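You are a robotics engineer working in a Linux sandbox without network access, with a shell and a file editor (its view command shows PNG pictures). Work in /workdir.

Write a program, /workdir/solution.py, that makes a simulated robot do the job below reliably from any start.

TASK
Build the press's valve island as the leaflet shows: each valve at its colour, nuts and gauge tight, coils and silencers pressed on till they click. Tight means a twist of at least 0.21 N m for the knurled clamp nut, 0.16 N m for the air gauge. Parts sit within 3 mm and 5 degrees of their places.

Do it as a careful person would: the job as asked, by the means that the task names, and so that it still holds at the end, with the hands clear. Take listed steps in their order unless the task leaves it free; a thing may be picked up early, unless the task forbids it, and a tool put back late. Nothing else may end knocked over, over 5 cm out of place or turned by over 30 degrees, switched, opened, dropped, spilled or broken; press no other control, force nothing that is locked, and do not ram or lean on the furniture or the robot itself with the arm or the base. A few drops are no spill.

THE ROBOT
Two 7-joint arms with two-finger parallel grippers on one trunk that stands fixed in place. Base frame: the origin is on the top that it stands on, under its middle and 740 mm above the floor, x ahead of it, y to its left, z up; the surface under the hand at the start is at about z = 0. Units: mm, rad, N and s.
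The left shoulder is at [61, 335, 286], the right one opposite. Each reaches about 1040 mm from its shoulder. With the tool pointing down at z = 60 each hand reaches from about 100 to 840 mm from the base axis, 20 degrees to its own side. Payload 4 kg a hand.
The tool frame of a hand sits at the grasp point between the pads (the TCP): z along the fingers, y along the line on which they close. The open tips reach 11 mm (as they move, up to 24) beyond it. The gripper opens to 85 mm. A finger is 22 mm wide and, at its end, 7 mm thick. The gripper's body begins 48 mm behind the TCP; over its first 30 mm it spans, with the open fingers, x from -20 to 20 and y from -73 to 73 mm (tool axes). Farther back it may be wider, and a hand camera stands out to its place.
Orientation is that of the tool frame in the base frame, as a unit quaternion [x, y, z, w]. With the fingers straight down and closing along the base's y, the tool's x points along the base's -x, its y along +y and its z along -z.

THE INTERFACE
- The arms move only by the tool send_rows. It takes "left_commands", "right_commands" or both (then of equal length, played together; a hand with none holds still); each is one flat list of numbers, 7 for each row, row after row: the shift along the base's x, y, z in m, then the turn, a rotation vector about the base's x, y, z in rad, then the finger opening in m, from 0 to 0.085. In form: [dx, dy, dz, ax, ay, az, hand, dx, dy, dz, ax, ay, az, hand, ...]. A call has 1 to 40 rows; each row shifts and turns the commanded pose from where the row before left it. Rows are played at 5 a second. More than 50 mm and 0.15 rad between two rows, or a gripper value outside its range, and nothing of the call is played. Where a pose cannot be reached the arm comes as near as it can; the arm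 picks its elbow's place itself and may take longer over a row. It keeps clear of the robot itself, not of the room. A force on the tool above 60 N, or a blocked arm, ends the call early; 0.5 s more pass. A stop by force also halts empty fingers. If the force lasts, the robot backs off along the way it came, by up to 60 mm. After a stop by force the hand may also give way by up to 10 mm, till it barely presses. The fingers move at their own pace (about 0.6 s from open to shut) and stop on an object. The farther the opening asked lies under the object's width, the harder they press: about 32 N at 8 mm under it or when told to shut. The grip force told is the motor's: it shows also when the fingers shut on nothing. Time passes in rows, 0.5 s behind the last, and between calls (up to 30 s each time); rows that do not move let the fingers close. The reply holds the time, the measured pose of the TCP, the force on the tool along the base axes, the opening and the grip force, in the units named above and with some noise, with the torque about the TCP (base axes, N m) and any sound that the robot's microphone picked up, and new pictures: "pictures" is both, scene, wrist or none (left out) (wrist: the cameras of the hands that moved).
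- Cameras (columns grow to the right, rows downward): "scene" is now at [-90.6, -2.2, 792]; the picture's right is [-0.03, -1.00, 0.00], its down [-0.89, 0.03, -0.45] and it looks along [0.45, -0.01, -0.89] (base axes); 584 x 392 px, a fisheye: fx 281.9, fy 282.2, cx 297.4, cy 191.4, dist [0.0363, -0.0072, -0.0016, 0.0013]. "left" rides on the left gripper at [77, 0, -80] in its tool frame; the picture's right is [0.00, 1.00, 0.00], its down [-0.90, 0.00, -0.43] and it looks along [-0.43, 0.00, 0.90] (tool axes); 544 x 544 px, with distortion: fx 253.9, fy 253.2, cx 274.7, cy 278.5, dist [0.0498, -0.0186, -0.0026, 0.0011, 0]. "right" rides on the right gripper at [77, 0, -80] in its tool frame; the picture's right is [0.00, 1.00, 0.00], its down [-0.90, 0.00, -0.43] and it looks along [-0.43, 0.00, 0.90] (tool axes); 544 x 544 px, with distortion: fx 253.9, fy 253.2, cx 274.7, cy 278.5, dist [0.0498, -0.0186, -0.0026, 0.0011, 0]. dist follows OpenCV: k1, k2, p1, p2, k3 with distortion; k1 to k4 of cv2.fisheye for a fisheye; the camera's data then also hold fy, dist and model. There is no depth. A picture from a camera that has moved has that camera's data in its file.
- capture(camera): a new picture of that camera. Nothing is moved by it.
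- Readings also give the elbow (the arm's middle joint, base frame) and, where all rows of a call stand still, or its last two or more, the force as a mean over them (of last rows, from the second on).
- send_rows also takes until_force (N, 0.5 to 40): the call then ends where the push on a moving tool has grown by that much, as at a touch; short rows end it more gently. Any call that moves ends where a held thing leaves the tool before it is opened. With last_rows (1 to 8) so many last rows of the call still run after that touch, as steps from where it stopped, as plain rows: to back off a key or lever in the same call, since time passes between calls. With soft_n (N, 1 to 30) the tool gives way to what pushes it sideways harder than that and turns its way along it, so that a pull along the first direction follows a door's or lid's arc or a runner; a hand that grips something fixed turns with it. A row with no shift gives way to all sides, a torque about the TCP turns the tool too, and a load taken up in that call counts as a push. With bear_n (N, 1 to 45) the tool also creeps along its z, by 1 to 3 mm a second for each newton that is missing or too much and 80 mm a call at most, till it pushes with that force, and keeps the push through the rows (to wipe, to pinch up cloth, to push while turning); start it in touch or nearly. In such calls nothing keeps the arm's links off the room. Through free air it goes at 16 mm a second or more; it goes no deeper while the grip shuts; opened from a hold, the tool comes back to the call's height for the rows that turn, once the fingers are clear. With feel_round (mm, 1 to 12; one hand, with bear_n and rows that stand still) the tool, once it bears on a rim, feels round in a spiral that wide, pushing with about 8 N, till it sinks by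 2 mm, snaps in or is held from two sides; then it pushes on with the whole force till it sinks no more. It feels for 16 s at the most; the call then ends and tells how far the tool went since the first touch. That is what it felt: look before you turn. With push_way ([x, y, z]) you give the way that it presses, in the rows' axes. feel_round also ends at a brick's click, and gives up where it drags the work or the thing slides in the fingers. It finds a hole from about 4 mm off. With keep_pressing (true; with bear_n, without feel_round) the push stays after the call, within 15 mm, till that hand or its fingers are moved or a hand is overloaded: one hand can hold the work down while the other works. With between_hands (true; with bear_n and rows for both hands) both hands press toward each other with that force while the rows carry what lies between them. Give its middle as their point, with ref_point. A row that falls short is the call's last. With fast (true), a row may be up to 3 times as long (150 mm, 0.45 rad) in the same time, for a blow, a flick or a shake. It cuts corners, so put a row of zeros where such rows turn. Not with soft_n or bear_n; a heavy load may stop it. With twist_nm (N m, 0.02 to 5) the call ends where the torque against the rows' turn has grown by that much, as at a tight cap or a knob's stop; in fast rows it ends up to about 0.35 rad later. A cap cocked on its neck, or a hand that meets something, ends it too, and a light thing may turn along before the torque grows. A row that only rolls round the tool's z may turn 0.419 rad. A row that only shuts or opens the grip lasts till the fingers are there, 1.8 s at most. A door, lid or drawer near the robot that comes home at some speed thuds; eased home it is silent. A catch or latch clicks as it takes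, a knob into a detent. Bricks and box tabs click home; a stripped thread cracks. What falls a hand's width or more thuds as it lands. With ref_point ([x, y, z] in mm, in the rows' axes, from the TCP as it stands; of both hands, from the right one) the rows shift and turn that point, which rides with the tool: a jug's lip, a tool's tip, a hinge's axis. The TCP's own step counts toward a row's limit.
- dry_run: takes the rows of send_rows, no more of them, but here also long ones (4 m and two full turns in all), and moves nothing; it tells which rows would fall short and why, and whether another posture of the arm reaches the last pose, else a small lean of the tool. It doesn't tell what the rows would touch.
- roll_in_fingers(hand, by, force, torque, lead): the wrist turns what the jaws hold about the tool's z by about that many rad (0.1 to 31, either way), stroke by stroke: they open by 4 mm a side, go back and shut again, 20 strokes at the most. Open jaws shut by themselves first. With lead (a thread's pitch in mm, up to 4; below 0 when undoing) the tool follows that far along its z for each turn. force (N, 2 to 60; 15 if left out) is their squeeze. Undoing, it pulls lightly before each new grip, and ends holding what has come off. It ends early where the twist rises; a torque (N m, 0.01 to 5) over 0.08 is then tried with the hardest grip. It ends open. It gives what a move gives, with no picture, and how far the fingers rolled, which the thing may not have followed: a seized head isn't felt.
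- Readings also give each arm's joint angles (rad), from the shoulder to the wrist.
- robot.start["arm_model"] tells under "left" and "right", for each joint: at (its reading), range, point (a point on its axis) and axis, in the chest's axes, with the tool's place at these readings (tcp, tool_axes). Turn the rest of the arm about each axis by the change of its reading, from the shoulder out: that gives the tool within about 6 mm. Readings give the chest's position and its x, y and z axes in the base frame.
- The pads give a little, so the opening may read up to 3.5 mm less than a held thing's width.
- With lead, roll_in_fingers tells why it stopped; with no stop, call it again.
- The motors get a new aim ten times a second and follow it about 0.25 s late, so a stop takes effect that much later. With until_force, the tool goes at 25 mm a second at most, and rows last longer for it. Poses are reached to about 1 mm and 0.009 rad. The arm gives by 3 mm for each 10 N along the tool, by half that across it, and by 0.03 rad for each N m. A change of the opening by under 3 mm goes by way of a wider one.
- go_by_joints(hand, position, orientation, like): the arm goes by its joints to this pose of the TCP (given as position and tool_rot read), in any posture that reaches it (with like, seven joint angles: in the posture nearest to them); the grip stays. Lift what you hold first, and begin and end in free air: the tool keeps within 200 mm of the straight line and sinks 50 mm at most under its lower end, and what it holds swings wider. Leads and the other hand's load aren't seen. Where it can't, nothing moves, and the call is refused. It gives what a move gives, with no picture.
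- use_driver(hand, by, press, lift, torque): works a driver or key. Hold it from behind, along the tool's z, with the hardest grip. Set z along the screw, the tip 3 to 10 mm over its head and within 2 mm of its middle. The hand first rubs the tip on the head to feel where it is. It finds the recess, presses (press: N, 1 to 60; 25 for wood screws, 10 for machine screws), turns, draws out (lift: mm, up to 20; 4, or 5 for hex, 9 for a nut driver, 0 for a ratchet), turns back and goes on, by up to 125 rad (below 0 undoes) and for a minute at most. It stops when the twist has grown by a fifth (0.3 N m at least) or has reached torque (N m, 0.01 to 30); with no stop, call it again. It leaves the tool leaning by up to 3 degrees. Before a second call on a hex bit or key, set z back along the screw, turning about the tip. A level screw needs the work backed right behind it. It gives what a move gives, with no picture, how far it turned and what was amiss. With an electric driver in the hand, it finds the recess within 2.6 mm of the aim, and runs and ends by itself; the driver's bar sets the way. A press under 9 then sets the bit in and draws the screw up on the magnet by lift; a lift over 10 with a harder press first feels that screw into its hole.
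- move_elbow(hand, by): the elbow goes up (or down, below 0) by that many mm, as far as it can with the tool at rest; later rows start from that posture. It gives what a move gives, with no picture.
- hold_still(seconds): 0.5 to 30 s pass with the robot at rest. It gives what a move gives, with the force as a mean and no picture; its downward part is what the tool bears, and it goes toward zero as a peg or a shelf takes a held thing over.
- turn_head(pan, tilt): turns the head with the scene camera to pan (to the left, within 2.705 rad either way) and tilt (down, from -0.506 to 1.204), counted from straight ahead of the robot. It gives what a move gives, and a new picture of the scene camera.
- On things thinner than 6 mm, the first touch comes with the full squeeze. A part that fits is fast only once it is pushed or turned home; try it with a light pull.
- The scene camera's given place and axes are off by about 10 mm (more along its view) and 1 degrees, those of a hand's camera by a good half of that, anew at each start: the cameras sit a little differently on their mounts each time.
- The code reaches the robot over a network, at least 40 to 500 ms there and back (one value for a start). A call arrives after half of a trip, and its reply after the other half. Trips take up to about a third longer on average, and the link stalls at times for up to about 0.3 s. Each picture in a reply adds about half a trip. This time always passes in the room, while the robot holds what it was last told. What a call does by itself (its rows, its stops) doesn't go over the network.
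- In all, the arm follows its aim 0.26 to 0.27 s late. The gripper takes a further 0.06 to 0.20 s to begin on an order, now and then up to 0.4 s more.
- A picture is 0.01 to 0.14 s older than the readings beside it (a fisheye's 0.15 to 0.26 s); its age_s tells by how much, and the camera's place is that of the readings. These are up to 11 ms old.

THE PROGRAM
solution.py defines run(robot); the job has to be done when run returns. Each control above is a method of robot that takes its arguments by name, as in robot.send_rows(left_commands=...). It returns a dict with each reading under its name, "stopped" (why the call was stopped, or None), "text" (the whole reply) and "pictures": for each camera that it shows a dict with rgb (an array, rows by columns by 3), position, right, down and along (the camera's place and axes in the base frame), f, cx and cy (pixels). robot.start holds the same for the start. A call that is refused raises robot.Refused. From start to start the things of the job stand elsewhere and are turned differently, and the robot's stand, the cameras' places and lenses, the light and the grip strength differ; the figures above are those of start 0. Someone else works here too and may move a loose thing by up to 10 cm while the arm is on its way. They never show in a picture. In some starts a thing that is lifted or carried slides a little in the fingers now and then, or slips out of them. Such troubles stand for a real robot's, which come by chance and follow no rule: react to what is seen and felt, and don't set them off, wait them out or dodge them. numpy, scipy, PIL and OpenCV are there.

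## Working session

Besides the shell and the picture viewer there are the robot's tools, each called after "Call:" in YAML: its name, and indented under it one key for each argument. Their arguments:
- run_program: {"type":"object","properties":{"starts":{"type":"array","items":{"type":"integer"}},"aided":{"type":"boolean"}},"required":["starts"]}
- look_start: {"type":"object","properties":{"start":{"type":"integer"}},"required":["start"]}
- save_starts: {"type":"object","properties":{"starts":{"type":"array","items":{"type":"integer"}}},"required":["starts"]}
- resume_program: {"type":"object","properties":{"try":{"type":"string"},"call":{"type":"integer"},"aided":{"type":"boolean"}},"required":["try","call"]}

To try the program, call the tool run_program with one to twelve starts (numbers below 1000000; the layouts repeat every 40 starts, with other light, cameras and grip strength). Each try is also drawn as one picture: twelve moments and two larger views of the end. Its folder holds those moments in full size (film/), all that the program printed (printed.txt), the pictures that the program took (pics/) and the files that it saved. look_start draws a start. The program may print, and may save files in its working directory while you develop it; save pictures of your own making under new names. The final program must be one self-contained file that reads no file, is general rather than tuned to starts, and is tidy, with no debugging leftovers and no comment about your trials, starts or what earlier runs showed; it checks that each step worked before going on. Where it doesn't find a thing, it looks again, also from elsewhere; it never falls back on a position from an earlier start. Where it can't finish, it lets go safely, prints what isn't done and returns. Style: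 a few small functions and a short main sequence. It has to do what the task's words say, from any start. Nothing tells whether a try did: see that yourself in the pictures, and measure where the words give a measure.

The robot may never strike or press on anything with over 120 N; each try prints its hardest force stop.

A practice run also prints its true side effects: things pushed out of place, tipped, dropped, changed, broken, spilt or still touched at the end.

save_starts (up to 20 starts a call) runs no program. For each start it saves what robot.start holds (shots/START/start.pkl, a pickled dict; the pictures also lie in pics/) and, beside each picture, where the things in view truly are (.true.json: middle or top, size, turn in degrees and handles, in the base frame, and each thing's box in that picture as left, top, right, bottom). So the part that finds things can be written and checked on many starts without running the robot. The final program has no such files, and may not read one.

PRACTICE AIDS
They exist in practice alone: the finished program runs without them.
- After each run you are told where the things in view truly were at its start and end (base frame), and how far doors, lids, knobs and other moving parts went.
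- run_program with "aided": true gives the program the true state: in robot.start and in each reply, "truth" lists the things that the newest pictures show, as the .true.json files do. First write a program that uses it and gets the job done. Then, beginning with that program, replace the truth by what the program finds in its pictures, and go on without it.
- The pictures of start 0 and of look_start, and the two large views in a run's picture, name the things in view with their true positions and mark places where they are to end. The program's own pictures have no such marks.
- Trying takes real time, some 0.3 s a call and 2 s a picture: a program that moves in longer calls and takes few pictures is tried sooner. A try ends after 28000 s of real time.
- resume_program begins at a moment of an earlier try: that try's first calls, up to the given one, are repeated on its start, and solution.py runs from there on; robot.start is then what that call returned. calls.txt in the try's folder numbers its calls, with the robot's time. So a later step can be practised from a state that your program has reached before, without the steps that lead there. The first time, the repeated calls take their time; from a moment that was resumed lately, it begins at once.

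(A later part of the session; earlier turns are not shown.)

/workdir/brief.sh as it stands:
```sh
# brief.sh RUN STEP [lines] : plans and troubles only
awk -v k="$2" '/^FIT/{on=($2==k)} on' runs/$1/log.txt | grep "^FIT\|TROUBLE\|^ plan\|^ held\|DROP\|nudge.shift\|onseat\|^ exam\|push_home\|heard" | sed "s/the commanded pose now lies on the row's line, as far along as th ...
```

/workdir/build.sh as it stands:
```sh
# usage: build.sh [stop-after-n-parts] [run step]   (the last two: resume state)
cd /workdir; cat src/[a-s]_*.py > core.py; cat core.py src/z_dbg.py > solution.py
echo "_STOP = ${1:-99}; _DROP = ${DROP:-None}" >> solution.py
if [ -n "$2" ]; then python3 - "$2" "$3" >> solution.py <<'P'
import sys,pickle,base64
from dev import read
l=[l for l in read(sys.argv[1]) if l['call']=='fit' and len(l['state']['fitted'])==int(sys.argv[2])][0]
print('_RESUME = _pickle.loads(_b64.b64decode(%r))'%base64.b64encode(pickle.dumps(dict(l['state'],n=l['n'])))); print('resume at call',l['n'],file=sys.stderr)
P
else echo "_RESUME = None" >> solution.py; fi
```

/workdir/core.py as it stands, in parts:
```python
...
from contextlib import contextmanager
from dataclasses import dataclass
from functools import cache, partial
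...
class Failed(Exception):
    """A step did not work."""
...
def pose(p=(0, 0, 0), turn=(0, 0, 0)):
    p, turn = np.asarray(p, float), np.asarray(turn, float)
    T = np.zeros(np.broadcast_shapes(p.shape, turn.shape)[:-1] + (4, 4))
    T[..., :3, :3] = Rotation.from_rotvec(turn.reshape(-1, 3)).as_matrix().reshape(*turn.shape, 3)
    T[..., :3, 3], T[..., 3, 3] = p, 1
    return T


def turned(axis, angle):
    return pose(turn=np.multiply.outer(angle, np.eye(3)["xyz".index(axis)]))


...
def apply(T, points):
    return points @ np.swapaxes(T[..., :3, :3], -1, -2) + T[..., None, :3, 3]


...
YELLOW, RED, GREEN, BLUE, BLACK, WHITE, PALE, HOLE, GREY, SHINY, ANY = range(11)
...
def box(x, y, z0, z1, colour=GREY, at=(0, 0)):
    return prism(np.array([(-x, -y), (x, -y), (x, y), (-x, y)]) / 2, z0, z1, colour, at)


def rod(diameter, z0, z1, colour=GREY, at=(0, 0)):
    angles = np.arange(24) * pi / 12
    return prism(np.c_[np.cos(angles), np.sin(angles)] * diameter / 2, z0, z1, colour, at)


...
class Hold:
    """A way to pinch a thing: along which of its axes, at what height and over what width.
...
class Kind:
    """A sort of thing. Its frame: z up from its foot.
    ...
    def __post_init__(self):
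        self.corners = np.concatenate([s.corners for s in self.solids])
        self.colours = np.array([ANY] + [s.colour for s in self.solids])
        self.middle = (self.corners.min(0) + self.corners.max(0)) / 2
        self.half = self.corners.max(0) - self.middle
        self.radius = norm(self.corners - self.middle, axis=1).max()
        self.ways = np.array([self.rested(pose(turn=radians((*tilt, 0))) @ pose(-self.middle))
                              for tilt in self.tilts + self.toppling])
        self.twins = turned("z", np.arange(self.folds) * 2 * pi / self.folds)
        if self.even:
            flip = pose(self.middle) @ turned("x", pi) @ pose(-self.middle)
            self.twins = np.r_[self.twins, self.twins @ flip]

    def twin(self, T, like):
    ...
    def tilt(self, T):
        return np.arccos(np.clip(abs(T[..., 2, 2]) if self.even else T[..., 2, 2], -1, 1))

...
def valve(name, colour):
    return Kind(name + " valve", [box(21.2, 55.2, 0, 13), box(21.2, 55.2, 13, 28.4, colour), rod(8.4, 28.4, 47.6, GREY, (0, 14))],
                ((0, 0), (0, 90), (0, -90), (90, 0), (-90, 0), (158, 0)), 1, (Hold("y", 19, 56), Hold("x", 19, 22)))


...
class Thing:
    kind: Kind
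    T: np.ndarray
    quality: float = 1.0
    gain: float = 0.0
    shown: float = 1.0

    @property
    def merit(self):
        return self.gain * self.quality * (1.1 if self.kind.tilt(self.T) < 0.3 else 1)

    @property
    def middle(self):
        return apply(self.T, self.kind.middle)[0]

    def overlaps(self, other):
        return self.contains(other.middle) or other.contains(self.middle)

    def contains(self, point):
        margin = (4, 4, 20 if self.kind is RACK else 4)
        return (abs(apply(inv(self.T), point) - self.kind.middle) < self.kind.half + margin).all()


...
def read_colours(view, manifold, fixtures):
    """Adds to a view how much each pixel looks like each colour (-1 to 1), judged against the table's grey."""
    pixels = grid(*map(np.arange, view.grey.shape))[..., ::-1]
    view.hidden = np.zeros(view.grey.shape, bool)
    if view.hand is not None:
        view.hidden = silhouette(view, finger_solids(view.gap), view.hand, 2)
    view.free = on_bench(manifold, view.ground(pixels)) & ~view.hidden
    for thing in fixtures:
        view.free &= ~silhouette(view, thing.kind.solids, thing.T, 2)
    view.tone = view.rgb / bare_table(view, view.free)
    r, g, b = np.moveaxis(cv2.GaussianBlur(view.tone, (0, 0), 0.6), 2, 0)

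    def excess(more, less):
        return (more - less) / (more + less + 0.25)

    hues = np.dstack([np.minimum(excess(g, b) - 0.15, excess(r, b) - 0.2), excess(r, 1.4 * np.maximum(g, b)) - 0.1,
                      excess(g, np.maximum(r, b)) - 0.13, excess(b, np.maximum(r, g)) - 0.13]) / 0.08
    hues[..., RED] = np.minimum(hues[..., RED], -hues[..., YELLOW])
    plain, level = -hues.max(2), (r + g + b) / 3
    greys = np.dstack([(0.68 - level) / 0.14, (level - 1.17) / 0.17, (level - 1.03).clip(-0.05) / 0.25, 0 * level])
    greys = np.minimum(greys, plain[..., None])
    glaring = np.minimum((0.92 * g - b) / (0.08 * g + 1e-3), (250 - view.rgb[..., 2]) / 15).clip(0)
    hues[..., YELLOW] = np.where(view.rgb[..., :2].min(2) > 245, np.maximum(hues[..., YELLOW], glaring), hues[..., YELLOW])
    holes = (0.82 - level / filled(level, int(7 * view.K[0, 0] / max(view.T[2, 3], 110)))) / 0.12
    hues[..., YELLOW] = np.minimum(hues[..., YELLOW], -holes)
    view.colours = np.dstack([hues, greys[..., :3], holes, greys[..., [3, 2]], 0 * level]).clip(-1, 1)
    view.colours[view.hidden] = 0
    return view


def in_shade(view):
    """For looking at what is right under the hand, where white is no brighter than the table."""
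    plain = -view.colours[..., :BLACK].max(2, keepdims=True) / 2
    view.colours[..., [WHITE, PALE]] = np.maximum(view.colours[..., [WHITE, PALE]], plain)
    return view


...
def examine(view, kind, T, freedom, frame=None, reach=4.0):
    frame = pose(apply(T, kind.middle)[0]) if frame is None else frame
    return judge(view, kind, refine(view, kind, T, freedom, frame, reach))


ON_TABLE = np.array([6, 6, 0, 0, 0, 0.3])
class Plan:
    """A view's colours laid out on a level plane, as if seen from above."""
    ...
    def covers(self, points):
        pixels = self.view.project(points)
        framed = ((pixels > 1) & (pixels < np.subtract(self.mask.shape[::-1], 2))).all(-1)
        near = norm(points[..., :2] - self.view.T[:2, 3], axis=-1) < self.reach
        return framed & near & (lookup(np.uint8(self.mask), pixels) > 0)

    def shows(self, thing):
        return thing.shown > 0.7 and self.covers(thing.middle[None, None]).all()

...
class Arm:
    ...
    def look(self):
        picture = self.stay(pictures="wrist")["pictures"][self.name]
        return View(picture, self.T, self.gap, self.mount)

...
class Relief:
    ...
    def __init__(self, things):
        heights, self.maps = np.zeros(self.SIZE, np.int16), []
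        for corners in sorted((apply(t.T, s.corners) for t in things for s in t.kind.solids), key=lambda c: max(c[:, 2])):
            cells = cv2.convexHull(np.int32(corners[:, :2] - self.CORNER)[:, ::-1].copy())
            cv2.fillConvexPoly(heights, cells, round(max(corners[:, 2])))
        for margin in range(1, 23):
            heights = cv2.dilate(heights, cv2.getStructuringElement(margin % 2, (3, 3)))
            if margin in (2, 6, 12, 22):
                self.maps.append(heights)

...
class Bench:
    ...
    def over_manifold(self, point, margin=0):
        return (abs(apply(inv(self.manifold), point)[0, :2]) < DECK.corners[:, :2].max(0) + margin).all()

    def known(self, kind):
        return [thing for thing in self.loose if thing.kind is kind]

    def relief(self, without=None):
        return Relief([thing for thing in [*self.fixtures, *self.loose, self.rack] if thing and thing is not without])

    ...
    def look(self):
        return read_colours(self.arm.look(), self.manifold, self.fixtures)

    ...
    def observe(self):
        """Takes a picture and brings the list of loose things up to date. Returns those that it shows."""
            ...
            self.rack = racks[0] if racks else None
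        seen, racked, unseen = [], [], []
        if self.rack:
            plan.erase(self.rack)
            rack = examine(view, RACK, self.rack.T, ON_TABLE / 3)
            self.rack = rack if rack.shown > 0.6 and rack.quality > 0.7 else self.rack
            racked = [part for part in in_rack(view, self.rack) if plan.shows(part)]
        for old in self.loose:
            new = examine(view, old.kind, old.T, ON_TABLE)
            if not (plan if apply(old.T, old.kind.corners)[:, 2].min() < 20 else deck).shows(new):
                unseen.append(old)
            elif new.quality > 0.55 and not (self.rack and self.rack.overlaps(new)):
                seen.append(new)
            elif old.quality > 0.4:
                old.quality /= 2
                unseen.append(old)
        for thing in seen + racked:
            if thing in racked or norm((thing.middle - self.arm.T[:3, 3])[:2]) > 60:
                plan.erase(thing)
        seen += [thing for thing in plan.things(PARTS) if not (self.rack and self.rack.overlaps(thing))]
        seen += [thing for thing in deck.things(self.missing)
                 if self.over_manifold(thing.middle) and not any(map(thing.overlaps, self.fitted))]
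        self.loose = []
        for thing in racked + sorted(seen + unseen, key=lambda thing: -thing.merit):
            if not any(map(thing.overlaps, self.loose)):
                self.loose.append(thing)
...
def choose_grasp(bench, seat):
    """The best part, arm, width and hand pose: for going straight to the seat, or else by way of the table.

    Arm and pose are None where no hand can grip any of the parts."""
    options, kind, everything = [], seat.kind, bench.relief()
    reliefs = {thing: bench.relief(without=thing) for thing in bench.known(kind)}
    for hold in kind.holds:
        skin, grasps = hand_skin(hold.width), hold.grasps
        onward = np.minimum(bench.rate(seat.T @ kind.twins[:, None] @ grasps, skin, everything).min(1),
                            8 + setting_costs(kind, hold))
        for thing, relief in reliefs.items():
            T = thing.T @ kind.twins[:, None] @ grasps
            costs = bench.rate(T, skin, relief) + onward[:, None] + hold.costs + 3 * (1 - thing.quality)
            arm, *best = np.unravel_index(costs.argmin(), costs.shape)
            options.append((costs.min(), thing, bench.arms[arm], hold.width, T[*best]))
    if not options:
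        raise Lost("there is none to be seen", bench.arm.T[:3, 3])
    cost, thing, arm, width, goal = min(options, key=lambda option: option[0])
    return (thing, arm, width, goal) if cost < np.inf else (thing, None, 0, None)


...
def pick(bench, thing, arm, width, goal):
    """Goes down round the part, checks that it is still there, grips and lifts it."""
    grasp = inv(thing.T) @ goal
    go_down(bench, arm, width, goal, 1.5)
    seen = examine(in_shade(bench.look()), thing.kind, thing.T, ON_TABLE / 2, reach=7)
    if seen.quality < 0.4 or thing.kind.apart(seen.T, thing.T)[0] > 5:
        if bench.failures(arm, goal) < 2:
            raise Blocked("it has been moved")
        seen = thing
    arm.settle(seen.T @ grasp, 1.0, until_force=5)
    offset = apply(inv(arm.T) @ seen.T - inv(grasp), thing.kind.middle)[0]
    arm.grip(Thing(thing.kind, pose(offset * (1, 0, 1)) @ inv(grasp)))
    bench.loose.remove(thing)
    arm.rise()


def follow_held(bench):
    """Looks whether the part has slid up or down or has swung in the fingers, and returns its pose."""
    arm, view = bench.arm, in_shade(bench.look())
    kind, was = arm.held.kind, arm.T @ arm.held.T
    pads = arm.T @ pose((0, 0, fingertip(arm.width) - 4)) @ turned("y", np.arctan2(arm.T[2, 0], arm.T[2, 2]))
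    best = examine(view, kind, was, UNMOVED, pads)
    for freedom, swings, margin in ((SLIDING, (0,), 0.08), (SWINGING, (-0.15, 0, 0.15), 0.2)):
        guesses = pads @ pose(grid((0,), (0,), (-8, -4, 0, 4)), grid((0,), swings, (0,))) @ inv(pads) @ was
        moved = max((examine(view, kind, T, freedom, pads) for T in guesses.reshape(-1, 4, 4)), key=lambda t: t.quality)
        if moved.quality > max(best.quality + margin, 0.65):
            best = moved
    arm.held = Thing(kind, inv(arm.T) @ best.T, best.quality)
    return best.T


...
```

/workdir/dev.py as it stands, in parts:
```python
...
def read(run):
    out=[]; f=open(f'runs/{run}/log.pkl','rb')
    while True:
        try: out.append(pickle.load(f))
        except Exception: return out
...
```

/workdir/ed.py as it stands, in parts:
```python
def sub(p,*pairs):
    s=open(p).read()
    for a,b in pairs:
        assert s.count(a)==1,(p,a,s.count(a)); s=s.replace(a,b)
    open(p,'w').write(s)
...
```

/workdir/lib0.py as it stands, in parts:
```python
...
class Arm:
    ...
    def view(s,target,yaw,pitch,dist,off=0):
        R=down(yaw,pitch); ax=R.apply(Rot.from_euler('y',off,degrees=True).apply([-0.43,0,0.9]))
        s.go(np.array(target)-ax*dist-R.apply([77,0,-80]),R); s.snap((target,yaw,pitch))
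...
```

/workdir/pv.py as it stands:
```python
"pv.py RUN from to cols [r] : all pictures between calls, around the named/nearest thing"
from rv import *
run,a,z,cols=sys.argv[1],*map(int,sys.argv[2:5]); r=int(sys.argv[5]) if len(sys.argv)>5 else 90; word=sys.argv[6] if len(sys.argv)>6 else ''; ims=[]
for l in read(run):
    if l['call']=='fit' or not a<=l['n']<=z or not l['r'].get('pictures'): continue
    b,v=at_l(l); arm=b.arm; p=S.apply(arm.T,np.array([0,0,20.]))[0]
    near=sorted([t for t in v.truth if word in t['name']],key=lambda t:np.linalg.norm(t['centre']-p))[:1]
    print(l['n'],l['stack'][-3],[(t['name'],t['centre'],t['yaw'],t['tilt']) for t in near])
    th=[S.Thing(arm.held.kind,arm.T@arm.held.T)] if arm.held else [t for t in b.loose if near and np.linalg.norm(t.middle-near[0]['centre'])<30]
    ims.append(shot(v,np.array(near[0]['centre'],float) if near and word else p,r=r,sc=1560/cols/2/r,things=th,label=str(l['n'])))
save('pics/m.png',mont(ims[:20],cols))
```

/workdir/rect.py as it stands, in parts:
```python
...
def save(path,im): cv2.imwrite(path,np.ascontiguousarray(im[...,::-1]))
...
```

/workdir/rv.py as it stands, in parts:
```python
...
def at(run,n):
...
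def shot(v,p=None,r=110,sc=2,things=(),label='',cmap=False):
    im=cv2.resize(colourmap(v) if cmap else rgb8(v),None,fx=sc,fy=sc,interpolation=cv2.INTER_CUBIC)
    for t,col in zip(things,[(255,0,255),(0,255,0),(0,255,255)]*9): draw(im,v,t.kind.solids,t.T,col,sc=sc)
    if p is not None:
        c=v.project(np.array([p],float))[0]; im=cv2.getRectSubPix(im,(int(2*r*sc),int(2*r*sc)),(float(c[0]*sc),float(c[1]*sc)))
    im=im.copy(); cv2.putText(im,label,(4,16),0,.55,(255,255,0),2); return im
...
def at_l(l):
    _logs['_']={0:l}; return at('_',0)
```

```bash
cd /workdir && awk '/#34[0-9] /{on=1} /#400 /{on=0} on' runs/018_start14/log.txt | cut -c1-150 | grep -v "settle.shift\|travel.swing\|set_fing" | head -50; python3 pv.py 018_start14 345 400 5 70 coil | tail -20
```

```text
   #340 1341s r look.look n2  (260.2 146.9 148.8 y27 t-0) F[0, 0, -1] g38.1  PIC
 onseat [-0.1, 0.0, 0.1]
FIT 12 coil call 340 t 1341
 plan coil (208.1 -300.0 0.0 y0 t0) q1.00 left w 22 (208.1 -300.0 28.8 y-105 t-0)
   #347 1364s l look.look n2  (208.1 -299.4 150.0 y-105 t-0) F[0, 0, -1] g32.6  PIC
 seen coil 103,-201 t0 q1.00; coil 208,-300 t0 q1.00; silencer 380,-289 t0 q0.74
 plan coil (208.2 -300.3 0.0 y0 t0) q1.00 left w 22 (208.2 -300.3 28.8 y-105 t-0)
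   #349 1376s l look.look n2  (208.8 -301.0 30.0 y-105 t-0) F[0, 0, -1] g32.6  PIC
 exam pick (208.3 -301.4 0.0 y0 t0) q0.58 moved [0.0, -1.1, 0.0]
   #352 1380s l rise.shift n5  (207.4 -298.8 150.6 y-105 t-0) F[1, 1, 0] g21.5 
   #354 1386s l look.look n2  (289.3 109.9 152.8 y-0 t-0) F[0, -1, -1] g21.5  PIC
 held (288.8 109.8 114.9 y105 t0) q0.70 in hand [-0.5, -0.0, 21.9]
   #356 1394s l look.look n2  (288.6 109.1 163.0 y-105 t-0) F[0, -1, -1] g21.5  PIC
 held (288.7 109.6 125.1 y0 t0) q0.08 in hand [-0.5, -0.0, 21.9]
   #358 1401s l push_home.shift n18 until=4 (288.7 108.1 109.5 y-105 t-0) F[1, 0, 0] g21.5 
   #359 1415s l insert.push_home n3 bear_=18 feel_=3 (290.4 110.5 106.2 y-105 t-5) F[1, -1, 2] g21.5 gain, or is held from two sides; the commanded po
   #360 1416s l look.look n2  (290.4 110.4 106.2 y-105 t-5) F[1, -1, 1] g21.5  PIC
 held (288.1 108.9 68.4 y-1 t5) q0.03 in hand [-0.5, -0.0, 21.9]
   #361 1418s l rise.shift n2  (289.4 111.6 162.7 y-105 t-5) F[0, 0, -1] g21.5 
   #363 1420s l look.look n2  (289.7 108.8 162.6 y-105 t-0) F[0, -1, 0] g21.5  PIC
 held (289.8 109.4 124.7 y0 t0) q0.08 in hand [-0.5, -0.0, 21.9]
   #369 1429s l push_home.shift n18 until=4 (289.9 110.2 121.1 y-106 t-0) F[0, 0, 0] g21.5 the commanded pose now lies on the row's line, as far along
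   #370 1443s l insert.push_home n3 bear_=18 feel_=3 (288.9 110.2 106.8 y-105 t-4) F[-1, -1, 1] g21.5 gain, or is held from two sides; the commanded p
   #371 1444s l look.look n2  (288.9 110.3 106.8 y-105 t-4) F[0, -2, 1] g21.5  PIC
 held (287.1 109.2 69.0 y-0 t4) q0.07 in hand [-0.5, -0.0, 21.9]
   #372 1446s l rise.shift n2  (289.6 110.6 163.3 y-105 t-4) F[0, 0, 0] g21.5 
   #374 1448s l look.look n2  (288.2 109.5 162.3 y-105 t-0) F[0, 0, -1] g21.5  PIC
 held (288.5 109.7 124.4 y-0 t0) q0.05 in hand [-0.5, -0.0, 21.9]
   #381 1459s l push_home.shift n19 until=4 (287.3 108.3 109.1 y-105 t-0) F[0, 0, -1] g21.5 
   #382 1472s l insert.push_home n3 bear_=18 feel_=3 (290.4 110.2 106.6 y-106 t-4) F[-1, 0, 2] g21.5 gain, or is held from two sides; the commanded po
   #383 1473s l look.look n2  (290.4 110.2 106.6 y-106 t-4) F[-1, -1, 1] g21.5  PIC
 held (288.2 109.7 68.8 y-1 t4) q0.05 in hand [-0.5, -0.0, 21.9]
   #384 1475s l rise.shift n2  (290.8 109.0 163.7 y-106 t-4) F[0, -1, -1] g21.5 
TROUBLE Failed it does not go onto its seat
   #385 1476s l look.look n2  (291.0 108.6 163.4 y-106 t-4) F[1, 1, 0] g21.5  PIC
 held (288.9 108.1 125.6 y-1 t4) q0.10 in hand [-0.5, -0.0, 21.9]
   #388 1489s l set_down.shift n13 until=3 (429.5 137.8 39.5 y-105 t-0) F[1, 0, -1] g21.5 
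   #390 1492s l rise.shift n4  (430.4 138.2 151.7 y-105 t-0) F[0, -1, 0] g31.7 
   #391 1493s l look.look n2  (430.4 138.2 150.7 y-105 t-0) F[0, 0, 0] g31.7  PIC
 seen 
 plan coil (162.1 -136.0 0.0 y0 t0) q0.99 left w 22 (162.1 -136.0 28.8 y180 t-0)
   #393 1501s l look.look n2  (162.2 -136.5 150.3 y-180 t-0) F[0, 0, 1] g31.7  PIC
 seen coil 103,-201 t0 q0.99; coil 161,-136 t0 q1.00
 plan coil (161.8 -136.6 0.0 y0 t0) q1.00 left w 22 (161.8 -136.6 28.8 y180 t-0)
   #395 1513s l look.look n2  (162.8 -136.4 28.3 y-180 t-0) F[0, 0, 0] g31.7  PIC
 exam pick (160.8 -136.6 0.0 y0 t0) q0.61 moved [-1.0, -0.1, 0.0]
   #398 1517s l rise.shift n5  (161.7 -137.3 152.5 y-180 t-0) F[1, -1, -1] g21.7 
347 observe [('black coil', [208.0, -300.0, 16.0], 57.0, 0)]
349 pick [('black coil', [208.0, -300.0, 16.0], 57.0, 0)]
354 follow_held [('black coil', [288.0, 110.0, 141.0], 162.0, 0)]
356 follow_held [('black coil', [289.0, 111.0, 151.0], 57.0, 0)]
360 follow_held [('black coil', [290.0, 112.0, 94.0], 57.0, 5)]
363 follow_held [('black coil', [290.0, 110.0, 151.0], 57.0, 0)]
371 follow_held [('black coil', [289.0, 112.0, 95.0], 57.0, 4)]
374 follow_held [('black coil', [289.0, 111.0, 150.0], 57.0, 1)]
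383 follow_held [('black coil', [290.0, 111.0, 94.0], 57.0, 4)]
385 follow_held [('black coil', [291.0, 110.0, 151.0], 57.0, 4)]
391 observe [('black coil', [427.0, 140.0, 16.0], 61.0, 0)]
393 observe [('black coil', [162.0, -136.0, 16.0], 132.0, 0)]
395 pick [('black coil', [162.0, -136.0, 16.0], 132.0, 0)]
400 follow_held [('black coil', [290.0, 110.0, 134.0], 131.0, 1)]
```

View /workdir/pics/m.png

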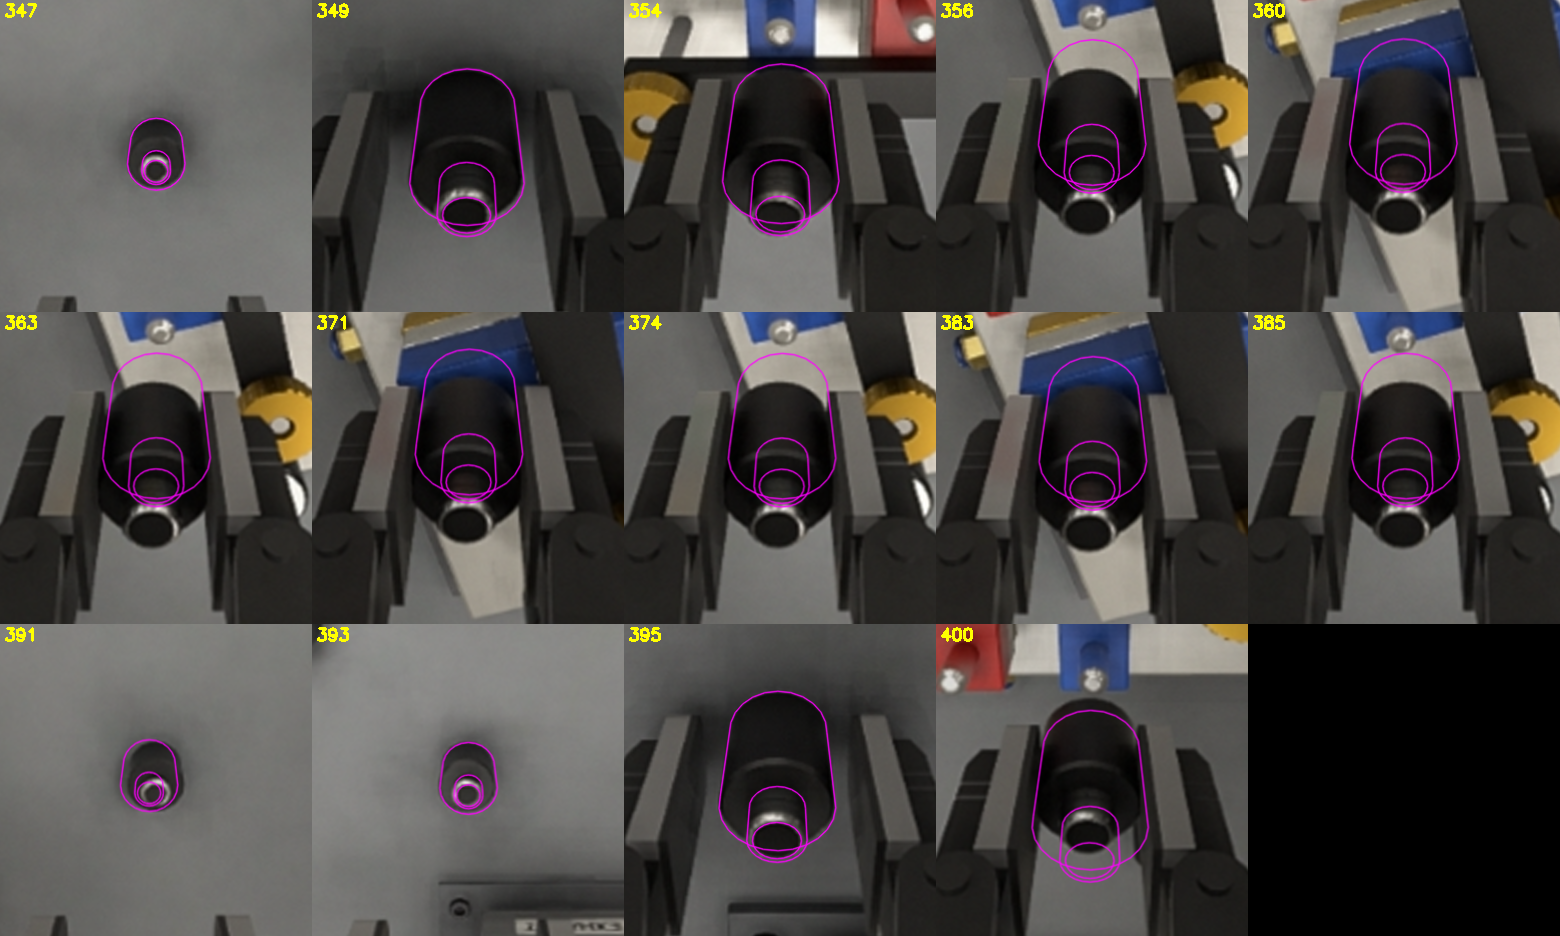

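```bash
cd /workdir && cp -r src src_019 && python3 - <<'E'
from ed import *
sub('src/d_models.py',
("""        if self.even:
            flip = pose(self.middle) @ turned("x", pi) @ pose(-self.middle)
            self.twins = np.r_[self.twins, self.twins @ flip]
""","""        self.flip = pose(self.middle) @ turned("x", pi) @ pose(-self.middle)
        if self.even:
            self.twins = np.r_[self.twins, self.twins @ self.flip]
"""),
("""    shown: float = 1.0

""","""    shown: float = 1.0
    certain: bool = False

"""),
("""    return Kind(name + " valve", [box(21.2, 55.2, 0, 13), box(21.2, 55.2, 13, 28.4, colour), rod(8.4, 28.4, 47.6, GREY, (0, 14))],
                ((0, 0), (0, 90), (0, -90), (90, 0), (-90, 0), (158, 0)), 1, (Hold("y", 19, 56), Hold("x", 19, 22)))
""","""    solids = [box(21.2, 55.2, 0, 13), box(21.2, 55.2, 13, 28.4, colour), rod(8.4, 28.4, 47.6, GREY, (0, 14))]
    tilts = ((0, 0), (0, 90), (0, -90), (90, 0), (-90, 0), (158, 0))
    return Kind(name + " valve", solids, tilts, 1, (Hold("y", 19, 56), Hold("x", 19, 22)))
"""))
sub('src/e_see.py',
("""    hues[..., YELLOW] = np.where(view.rgb[..., :2].min(2) > 245, np.maximum(hues[..., YELLOW], glaring), hues[..., YELLOW])
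    holes =""","""    yellow = np.where(view.rgb[..., :2].min(2) > 245, np.maximum(hues[..., YELLOW], glaring), hues[..., YELLOW])
    holes ="""),
("np.minimum(hues[..., YELLOW], -holes)","np.minimum(yellow, -holes)"))
sub('src/g_bench.py',
("""        for corners in sorted((apply(t.T, s.corners) for t in things for s in t.kind.solids), key=lambda c: max(c[:, 2])):
""","""        pieces = [apply(thing.T, solid.corners) for thing in things for solid in thing.kind.solids]
        for corners in sorted(pieces, key=lambda corners: max(corners[:, 2])):
"""),
("""            new = examine(view, old.kind, old.T, ON_TABLE)
""","""            new = replace(examine(view, old.kind, old.T, ON_TABLE), certain=old.certain)
"""),
("if thing in racked or norm(","if thing in racked or thing.certain or norm("))
sub('src/a_geom.py',("from dataclasses import dataclass","from dataclasses import dataclass, replace"))
sub('src/h_job.py',
("""    seen = examine(in_shade(bench.look()), thing.kind, thing.T, ON_TABLE / 2, reach=7)
    if seen.quality""","""    view = in_shade(bench.look())
    seen, flipped = (examine(view, thing.kind, T, ON_TABLE / 2, reach=7) for T in (thing.T, thing.T @ thing.kind.flip))
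    if not thing.kind.even and flipped.quality > 0.6 and flipped.merit > 1.3 * seen.merit:
        thing.T, thing.certain = flipped.T, True
        raise Failed("it lies the other way round")
    if seen.quality"""),
("def follow_held(bench):","def follow_held(bench, least=0.2):"),
("""    arm.held = Thing(kind, inv(arm.T) @ best.T, best.quality)
""","""    if best.quality < least:
        raise Failed("it has turned in the fingers")
    arm.held = Thing(kind, inv(arm.T) @ best.T, best.quality)
"""),
("""    follow_held(bench)
    arm, kind, goal""","""    follow_held(bench, 0)
    arm, kind, goal"""),
("""    reliefs = {thing: bench.relief(without=thing) for thing in bench.known(kind)}
""","""    in_the_way = [thing for thing in bench.known(kind) if bench.over_manifold(thing.middle)]
    reliefs = {thing: bench.relief(without=thing) for thing in in_the_way or bench.known(kind)}
"""))
E
sh build.sh; awk 'length>120' core.py; sh brief.sh 019_start27 4 40 150; grep -n "NO GRASP" runs/019*/log.txt | cut -c1-120 | awk -F: '{print $1,$3}' | uniq -c | head -40
```

```text
FIT 4 plate call 397 t 1389
 plan plate (351.5 151.2 0.1 y22 t0) q1.00 NO GRASP
   #410 1432s r nudge.shift n15 until=6 (358.5 140.1 30.9 y90 t-15) F[1, 0, 2] g9.7 
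   #411 1433s r nudge.shift n1  (358.3 146.0 29.6 y90 t-15) F[0, 0, 0] g9.7 
 plan plate (355.4 101.6 0.1 y20 t0) q1.00 NO GRASP
   #419 1474s r nudge.shift n16 until=6 (356.3 98.3 33.5 y17 t-33) F[-1, 0, 0] g9.9 
   #420 1475s r nudge.shift n1  (358.6 93.8 33.2 y17 t-34) F[0, 0, -1] g9.9 
 plan plate (347.4 134.3 0.1 y8 t0) q1.00 NO GRASP
TROUBLE Failed no hand can get there
 plan plate (347.5 134.6 0.1 y8 t0) q1.00 NO GRASP
TROUBLE Failed no hand can get there
 plan plate (347.6 134.4 0.1 y8 t0) q1.00 right w 56 (350.0 134.8 25.5 y8 t-15)
 exam pick (347.6 134.5 0.1 y8 t0) q1.00 moved [-0.1, 0.1, 0.0]
 held (274.9 -10.1 125.0 y90 t0) q1.00 in hand [1.7, -0.0, 20.3]
   #443 1536s r push_home.shift n20 until=4 (274.6 -7.2 60.2 y90 t-15) F[0, 0, 3] g55.9 
 held (274.5 -10.6 34.1 y89 t0) q0.95 in hand [1.7, 0.0, 20.3]
 onseat [-0.2, 0.1, 0.1]
      1 runs/019_start13/log.txt  plan throttle plate (266.5 235.0 34.1 y120 t0) q1.00 NO GRASP
      1 runs/019_start13/log.txt  plan throttle plate (266.6 235.2 34.1 y120 t0) q1.00 NO GRASP
      1 runs/019_start13/log.txt  plan throttle plate (266.6 235.2 34.1 y120 t0) q0.50 NO GRASP
      1 runs/019_start13/log.txt  plan throttle plate (266.6 235.2 34.1 y120 t0) q0.25 NO GRASP
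      1 runs/019_start20/log.txt  plan red valve (414.3 -94.7 10.6 y96 t90) q1.00 NO GRASP
      1 runs/019_start20/log.txt  plan red valve (413.4 -95.7 10.6 y96 t90) q0.91 NO GRASP
      1 runs/019_start20/log.txt  plan clamp bar (290.3 268.9 34.1 y146 t0) q0.62 NO GRASP
      1 runs/019_start20/log.txt  plan clamp bar (290.3 268.9 34.1 y146 t0) q0.31 NO GRASP
      1 runs/019_start20/log.txt  plan clamp bar (288.4 264.3 34.1 y146 t0) q0.77 NO GRASP
      1 runs/019_start20/log.txt  plan clamp bar (288.4 264.3 34.1 y146 t0) q0.39 NO GRASP
      1 runs/019_start22/log.txt  plan throttle plate (236.9 94.0 44.8 y62 t90) q0.82 NO GRASP
      1 runs/019_start22/log.txt  plan throttle plate (236.9 94.0 44.8 y62 t90) q0.41 NO GRASP
      1 runs/019_start22/log.txt  plan throttle plate (236.9 94.0 44.8 y62 t90) q0.21 NO GRASP
      2 runs/019_start25/log.txt  plan throttle plate (481.7 190.5 0.1 y92 t0) q0.74 NO GRASP
      1 runs/019_start25/log.txt  plan throttle plate (295.9 188.7 44.8 y92 t90) q0.57 NO GRASP
      2 runs/019_start25/log.txt  plan throttle plate (295.9 189.0 44.8 y90 t90) q0.66 NO GRASP
      2 runs/019_start25/log.txt  plan throttle plate (295.8 188.9 44.8 y90 t90) q0.65 NO GRASP
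      2 runs/019_start27/log.txt  plan throttle plate (351.2 152.4 0.1 y21 t0) q1.00 NO GRASP
      1 runs/019_start27/log.txt  plan throttle plate (351.5 151.2 0.1 y22 t0) q1.00 NO GRASP
      1 runs/019_start27/log.txt  plan throttle plate (355.4 101.6 0.1 y20 t0) q1.00 NO GRASP
      2 runs/019_start27/log.txt  plan throttle plate (347.4 134.3 0.1 y8 t0) q1.00 NO GRASP
      2 runs/019_start27/log.txt  plan throttle plate (347.5 134.6 0.1 y8 t0) q1.00 NO GRASP
      1 runs/019_start27/log.txt  plan coil (63.0 -6.1 11.0 y-121 t90) q0.90 NO GRASP
      2 runs/019_start27/log.txt  plan coil (66.1 -8.1 11.0 y-137 t90) q0.57 NO GRASP
      1 runs/019_start27/log.txt  plan coil (67.0 -9.1 11.0 y-145 t90) q0.57 NO GRASP
      1 runs/019_start28/log.txt  plan throttle plate (281.7 172.1 34.1 y107 t0) q1.00 NO GRASP
      2 runs/019_start28/log.txt  plan throttle plate (281.4 172.4 34.1 y107 t0) q1.00 NO GRASP
      2 runs/019_start28/log.txt  plan throttle plate (281.5 172.3 34.1 y107 t0) q1.00 NO GRASP
      5 runs/019_start28/log.txt  plan throttle plate (281.4 172.3 34.1 y107 t0) q1.00 NO GRASP
      1 runs/019_start28/log.txt  plan throttle plate (282.8 171.9 34.1 y107 t0) q0.88 NO GRASP
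      2 runs/019_start28/log.txt  plan throttle plate (281.6 172.3 34.1 y107 t0) q1.00 NO GRASP
      2 runs/019_start28/log.txt  plan throttle plate (281.8 172.1 34.1 y107 t0) q1.00 NO GRASP
      4 runs/019_start28/log.txt  plan throttle plate (281.7 172.2 34.1 y107 t0) q1.00 NO GRASP
      5 runs/019_start28/log.txt  plan throttle plate (281.8 172.2 34.1 y107 t0) q1.00 NO GRASP
      1 runs/019_start29/log.txt  plan throttle plate (209.6 66.9 0.1 y-1 t0) q0.87 NO GRASP
      1 runs/019_start6/log.txt  plan air gauge (267.3 -255.9 36.1 y180 t-0) q0.86 NO GRASP
      2 runs/019_start6/log.txt  plan air gauge (267.0 -255.8 36.1 y180 t-0) q0.96 NO GRASP
      2 runs/019_start6/log.txt  plan air gauge (267.2 -255.9 36.1 y180 t-0) q0.95 NO GRASP
      2 runs/019_start6/log.txt  plan air gauge (267.2 -255.9 36.1 y180 t-0) q0.93 NO GRASP
      2 runs/019_start6/log.txt  plan air gauge (267.1 -255.9 36.1 y180 t-0) q0.92 NO GRASP
```

```bash
cd /workdir && awk '/#39[0-9] /{on=1} /#436 /{on=0} on' runs/019_start27/log.txt | grep "seen\|plan\|PIC\|TROUBLE" | cut -c1-230 | head -30; cat > t38.py <<'E'
from rv import *
run=sys.argv[1]; ims=[]
for n in map(int,sys.argv[3:]):
    b,v=at(run,n); p=np.array(eval(sys.argv[2]),float)
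    b.observe()
    near=[t for t in b.loose if np.linalg.norm(t.middle-p)<110]
    print(n,[(t.kind.name,t.middle.round().tolist(),round(float(np.degrees(t.kind.tilt(t.T)))),round(t.quality,2)) for t in near], b.manifold[:3,3].round())
    ims.append(shot(v,p,r=130,sc=2,things=near,label=str(n)))
save('pics/m.png',mont(ims,3))
E
```

```text
   #390 1372s l look.look n2  (274.8 30.0 147.2 y-90 t-0) F[0, 0, 0] g56.1  PIC
   #394 1384s l look.look n2  (274.4 30.3 57.6 y-90 t-0) F[3, -1, -1] g56.1  PIC
   #397 1389s l look.look n2  (273.4 30.8 143.8 y-90 t-0) F[1, 0, 0] g66.4  PIC
 plan throttle plate (351.2 152.4 0.1 y21 t0) q1.00 NO GRASP
   #400 1396s l look.look n2  (314.1 189.5 139.7 y-45 t-0) F[0, 1, 1] g85.4  PIC
 seen 
 plan throttle plate (351.2 152.4 0.1 y21 t0) q1.00 NO GRASP
   #406 1414s r look.look n2  (388.8 115.1 140.0 y135 t-0) F[0, -1, 0] g85.3  PIC
 seen redV 395,301 t0 q0.79; plate 351,151 t0 q1.00
 plan throttle plate (351.5 151.2 0.1 y22 t0) q1.00 NO GRASP
   #415 1449s r look.look n2  (337.7 201.9 139.7 y-75 t-0) F[0, 0, 0] g85.3  PIC
 seen plate 355,101 t0 q1.00
 plan throttle plate (355.4 101.6 0.1 y20 t0) q1.00 NO GRASP
   #424 1484s r look.look n2  (329.2 55.6 139.5 y60 t-0) F[0, 0, 0] g85.3  PIC
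 seen plate 347,134 t0 q1.00
 plan throttle plate (347.4 134.3 0.1 y8 t0) q1.00 NO GRASP
TROUBLE Failed no hand can get there
 plan throttle plate (347.4 134.3 0.1 y8 t0) q1.00 NO GRASP
   #426 1491s r look.look n2  (319.9 88.2 141.4 y60 t-0) F[0, 1, 0] g85.3  PIC
 seen plate 347,134 t0 q1.00
 plan throttle plate (347.5 134.6 0.1 y8 t0) q1.00 NO GRASP
TROUBLE Failed no hand can get there
 plan throttle plate (347.5 134.6 0.1 y8 t0) q1.00 NO GRASP
   #428 1497s r look.look n2  (321.7 88.9 139.1 y60 t-0) F[0, 1, 1] g85.3  PIC
 seen plate 347,134 t0 q1.00
 plan throttle plate (347.6 134.4 0.1 y8 t0) q1.00 right w 56 (350.0 134.8 25.5 y8 t-15)
   #432 1511s r look.look n2  (350.4 134.8 26.3 y8 t-15) F[0, -1, 0] g65.9  PIC
```

```bash
cd /workdir && python3 t38.py 019_start27 "(350,140,6)" 400 406 415 424 426 428
```

```text
400 [('throttle plate', [351.0, 152.0, 6.0], 0, np.float64(1.0))] [275.  49.   0.]
406 [('throttle plate', [351.0, 151.0, 6.0], 0, np.float64(1.0))] [275.  49.   0.]
415 [('throttle plate', [355.0, 102.0, 6.0], 0, np.float64(1.0)), ('throttle plate', [351.0, 151.0, 6.0], 0, np.float64(0.5))] [275.  49.   0.]
424 [('throttle plate', [347.0, 134.0, 6.0], 0, np.float64(1.0)), ('throttle plate', [355.0, 102.0, 6.0], 0, np.float64(0.5))] [275.  49.   0.]
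426 [('throttle plate', [348.0, 135.0, 6.0], 0, np.float64(1.0)), ('throttle plate', [355.0, 102.0, 6.0], 0, np.float64(0.25))] [275.  49.   0.]
428 [('throttle plate', [348.0, 134.0, 6.0], 0, np.float64(1.0))] [275.  49.   0.]
```

View /workdir/pics/m.png

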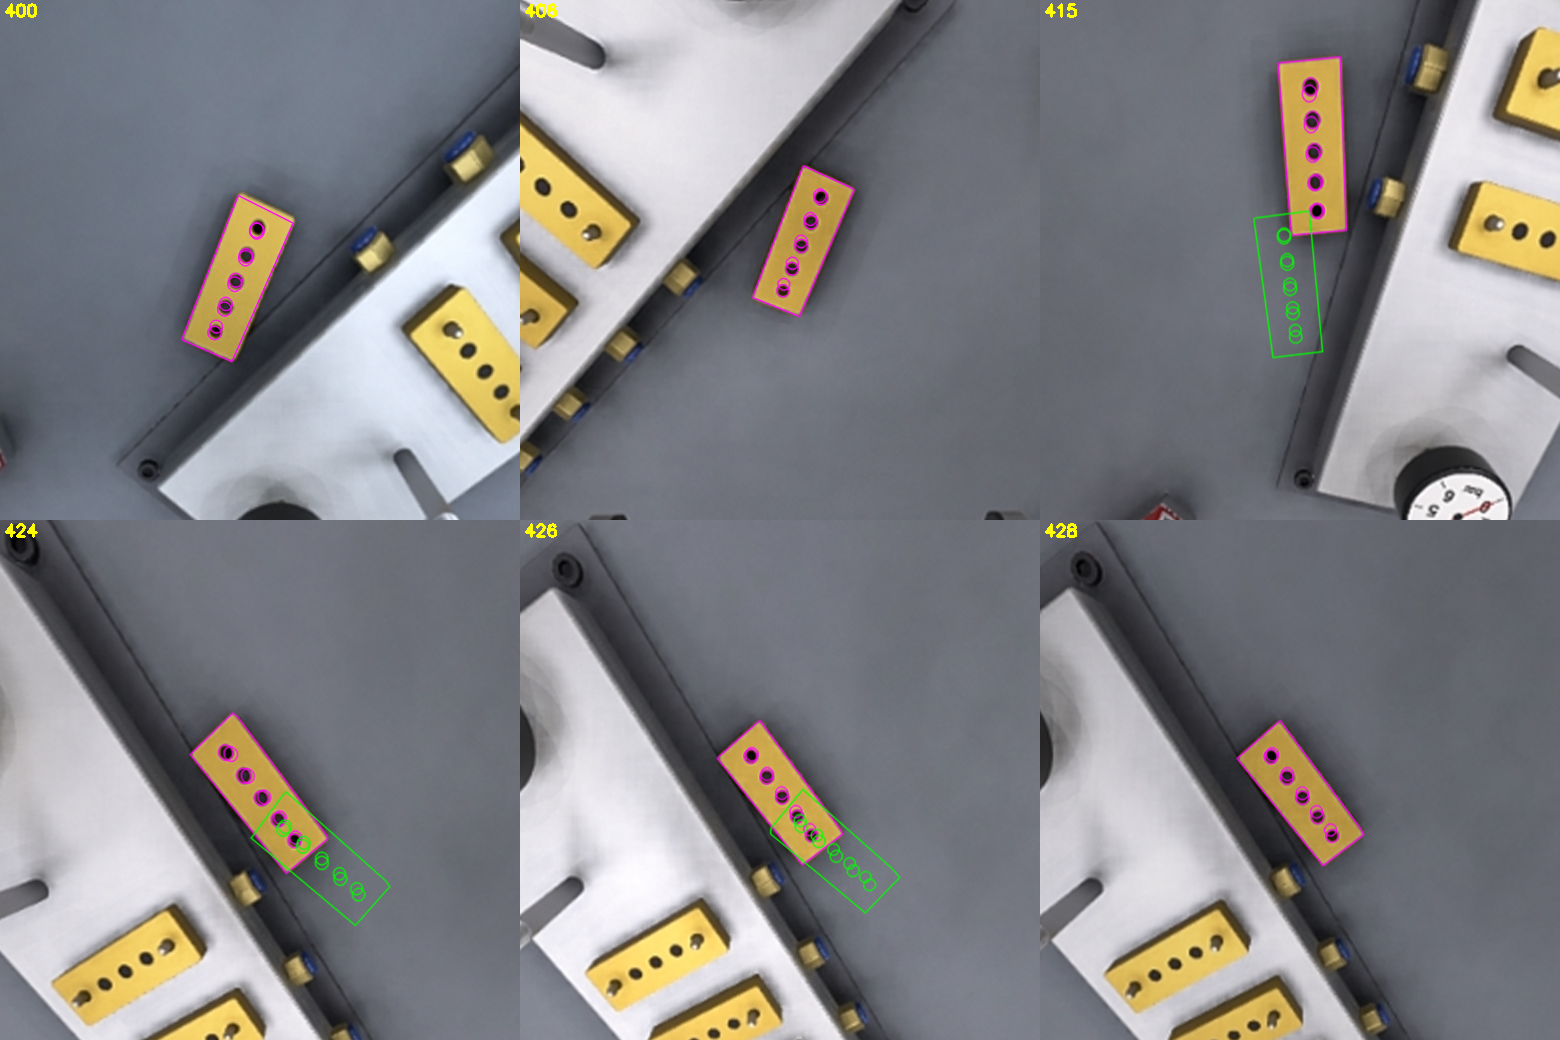

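```bash
cd /workdir && cat > t39.py <<'E'
from rv import *
import glob
from multiprocessing import Pool
def one(run):
    out=[]
    for l in read(run):
        if l['call']=='fit' or not l['r'].get('pictures') or 'observe' not in l['stack']: continue
        b,v=at_l(l); plan=S.Plan.__new__(S.Plan); plan.view,plan.mask,plan.reach=v,v.free,1.05*v.T[2,3]
        for old in b.loose:
            if not plan.covers(old.middle[None,None]).all(): continue
            new=S.examine(v,old.kind,old.T,S.ON_TABLE)
            if plan.shows(new) and new.quality<=.55 and old.quality>.4:
                there=[t for t in v.truth if all(w in t['name'] for w in old.kind.name.split()) and np.linalg.norm(t['centre']-old.middle)<8]
                out.append('%s %d %s %s oldq %.2f q%.2f gain %.0f dist %.0f'%(run[4:],l['n'],old.kind.name,'THERE t%s/%.0f'%(there[0]['tilt'],np.degrees(old.kind.tilt(old.T))) if there else 'gone' if len(v.truth)<16 else '?',old.quality,new.quality,new.gain,np.linalg.norm(old.middle-v.T[:3,3])))
    return out
if __name__=='__main__':
  for o in Pool(2).imap(one,sorted(p.split('/')[1] for p in glob.glob('runs/018*'))): print('\n'.join(o))
E
python3 t39.py | sort -k4,5 | grep -v '^$' | awk '{print}' | cut -c1-90 | head -90; awk '/^FIT/{on=($2==0)} on' runs/019_start6/log.txt | grep "seen\|plan\|PIC\|TROUBLE" | cut -c1-150 | sed -n 8,30p
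```

```text
start1 126 coil ? oldq 1.00 q0.00 gain -1052 dist 385
start1 128 coil ? oldq 0.50 q0.00 gain -961 dist 341
start8 47 coil ? oldq 0.62 q0.42 gain 417 dist 332
start10 251 silencer THERE t0/0 oldq 0.72 q0.53 gain 651 dist 274
start7 343 coil THERE t0/180 oldq 0.99 q0.11 gain -281 dist 230
start5 48 coil THERE t0/90 oldq 0.75 q0.43 gain 307 dist 363
start21 46 air gauge gone oldq 0.56 q0.00 gain -1671 dist 413
start24 47 air gauge gone oldq 0.55 q0.03 gain -1234 dist 387
start7 57 air gauge gone oldq 0.94 q0.00 gain -2254 dist 215
start7 60 air gauge gone oldq 0.47 q0.00 gain -2665 dist 195
start8 36 air gauge gone oldq 0.65 q0.00 gain -2046 dist 324
start1 51 coil gone oldq 0.60 q0.24 gain 70 dist 338
start18 178 coil gone oldq 0.64 q0.26 gain -44 dist 256
start24 47 coil gone oldq 0.75 q0.32 gain 127 dist 378
start24 54 coil gone oldq 0.66 q0.37 gain 278 dist 355
start7 60 coil gone oldq 0.65 q0.26 gain -20 dist 208
start7 62 coil gone oldq 0.61 q0.31 gain 23 dist 205
start7 66 coil gone oldq 0.67 q0.36 gain 169 dist 202
start7 66 coil gone oldq 0.71 q0.13 gain -247 dist 204
start10 249 clamp nut ? oldq 0.88 q0.00 gain -1177 dist 239
start10 251 clamp nut ? oldq 0.44 q0.00 gain -2208 dist 238
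start5 290 clamp nut THERE t0/0 oldq 0.99 q0.01 gain -16 dist 239
start1 130 clamp nut gone oldq 0.76 q0.53 gain 974 dist 383
start1 35 throttle plate ? oldq 0.79 q0.35 gain 330 dist 349
start13 39 throttle plate gone oldq 0.99 q0.00 gain -4020 dist 385
start18 125 throttle plate gone oldq 1.00 q0.00 gain -2445 dist 232
start18 127 throttle plate gone oldq 0.50 q0.00 gain -2927 dist 242
start24 133 throttle plate gone oldq 0.98 q0.00 gain -2431 dist 230
start24 153 throttle plate gone oldq 0.49 q0.00 gain -4514 dist 252
start13 98 blue valve gone oldq 0.79 q0.51 gain 843 dist 227
start7 204 red valve gone oldq 0.79 q0.49 gain 380 dist 229
start8 38 blue valve gone oldq 0.78 q0.49 gain 696 dist 344
   #65 242s r look.look n2  (234.8 204.6 139.6 y180 t-0) F[-1, 1, 1] g85.0  PIC
   #67 254s r look.look n2  (215.6 204.8 139.7 y0 t-0) F[0, 0, 1] g85.0  PIC
TROUBLE Failed it does not sit right
   #69 266s r look.look n2  (286.9 -158.7 259.9 y135 t-0) F[0, 0, 0] g85.0  PIC
 seen plate 396,40 t0 q1.00; coil 113,-78 t0 q0.90; nut 345,-136 t0 q1.00; coil 217,-374 t0 q0.99; coil 168,-181 t0 q1.00; nut 403,-126 t0 q0.98; sile
   #71 273s r look.look n2  (305.6 -275.1 140.3 y150 t-0) F[0, 1, 0] g85.0  PIC
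 seen nut 402,-126 t0 q1.00; nut 344,-136 t0 q1.00; coil 217,-373 t0 q0.98; silencer 362,-265 t89 q0.96; silencer 379,-245 t0 q0.93; coil 251,-283 t0 
 plan air gauge (267.3 -255.9 36.1 y180 t-0) q0.86 NO GRASP
   #73 282s r look.look n2  (312.1 -281.9 138.7 y150 t-0) F[0, 0, 0] g85.0  PIC
 seen nut 402,-126 t0 q1.00; nut 343,-136 t0 q0.99; coil 217,-373 t0 q0.97; silencer 379,-244 t0 q0.92; silencer 362,-265 t89 q0.95; coil 250,-283 t0 
 plan air gauge (267.0 -255.8 36.1 y180 t-0) q0.96 NO GRASP
TROUBLE Failed no hand can get there
 plan air gauge (267.0 -255.8 36.1 y180 t-0) q0.96 NO GRASP
   #74 290s r look.look n2  (312.1 -281.9 138.7 y150 t-0) F[0, 1, 0] g85.0  PIC
 seen nut 402,-126 t0 q1.00; nut 343,-136 t0 q0.99; coil 217,-373 t0 q0.98; silencer 379,-244 t0 q0.92; silencer 362,-265 t89 q0.95; coil 250,-283 t0 
 plan air gauge (267.2 -255.9 36.1 y180 t-0) q0.95 NO GRASP
TROUBLE Failed no hand can get there
 plan air gauge (267.2 -255.9 36.1 y180 t-0) q0.95 NO GRASP
   #76 300s r look.look n2  (314.1 -282.3 140.6 y150 t-0) F[0, 0, 0] g85.0  PIC
 seen nut 402,-126 t0 q1.00; nut 344,-136 t0 q1.00; coil 218,-373 t0 q0.99; silencer 362,-265 t89 q0.95; silencer 379,-245 t0 q0.90; coil 251,-283 t0 
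 plan air gauge (267.2 -255.9 36.1 y180 t-0) q0.93 NO GRASP
TROUBLE Failed no hand can get there
 plan air gauge (267.2 -255.9 36.1 y180 t-0) q0.93 NO GRASP
```

```bash
cd /workdir && python3 t38.py 019_start6 "(267,-256,18)" 69 71 73
```

```text
69 [('silencer', [363.0, -266.0, 8.0], 90, np.float64(0.92)), ('coil', [251.0, -285.0, 16.0], 0, np.float64(0.79)), ('coil', [260.0, -248.0, 11.0], 90, np.float64(0.64))] [225.  50.   0.]
71 [('silencer', [363.0, -265.0, 8.0], 90, np.float64(0.96)), ('coil', [251.0, -284.0, 16.0], 0, np.float64(0.85)), ('air gauge', [267.0, -256.0, 18.0], 180, np.float64(0.86))] [225.  50.   0.]
73 [('silencer', [362.0, -265.0, 8.0], 90, np.float64(0.95)), ('coil', [251.0, -283.0, 16.0], 0, np.float64(0.85)), ('air gauge', [267.0, -256.0, 18.0], 180, np.float64(0.96))] [225.  50.   0.]
```

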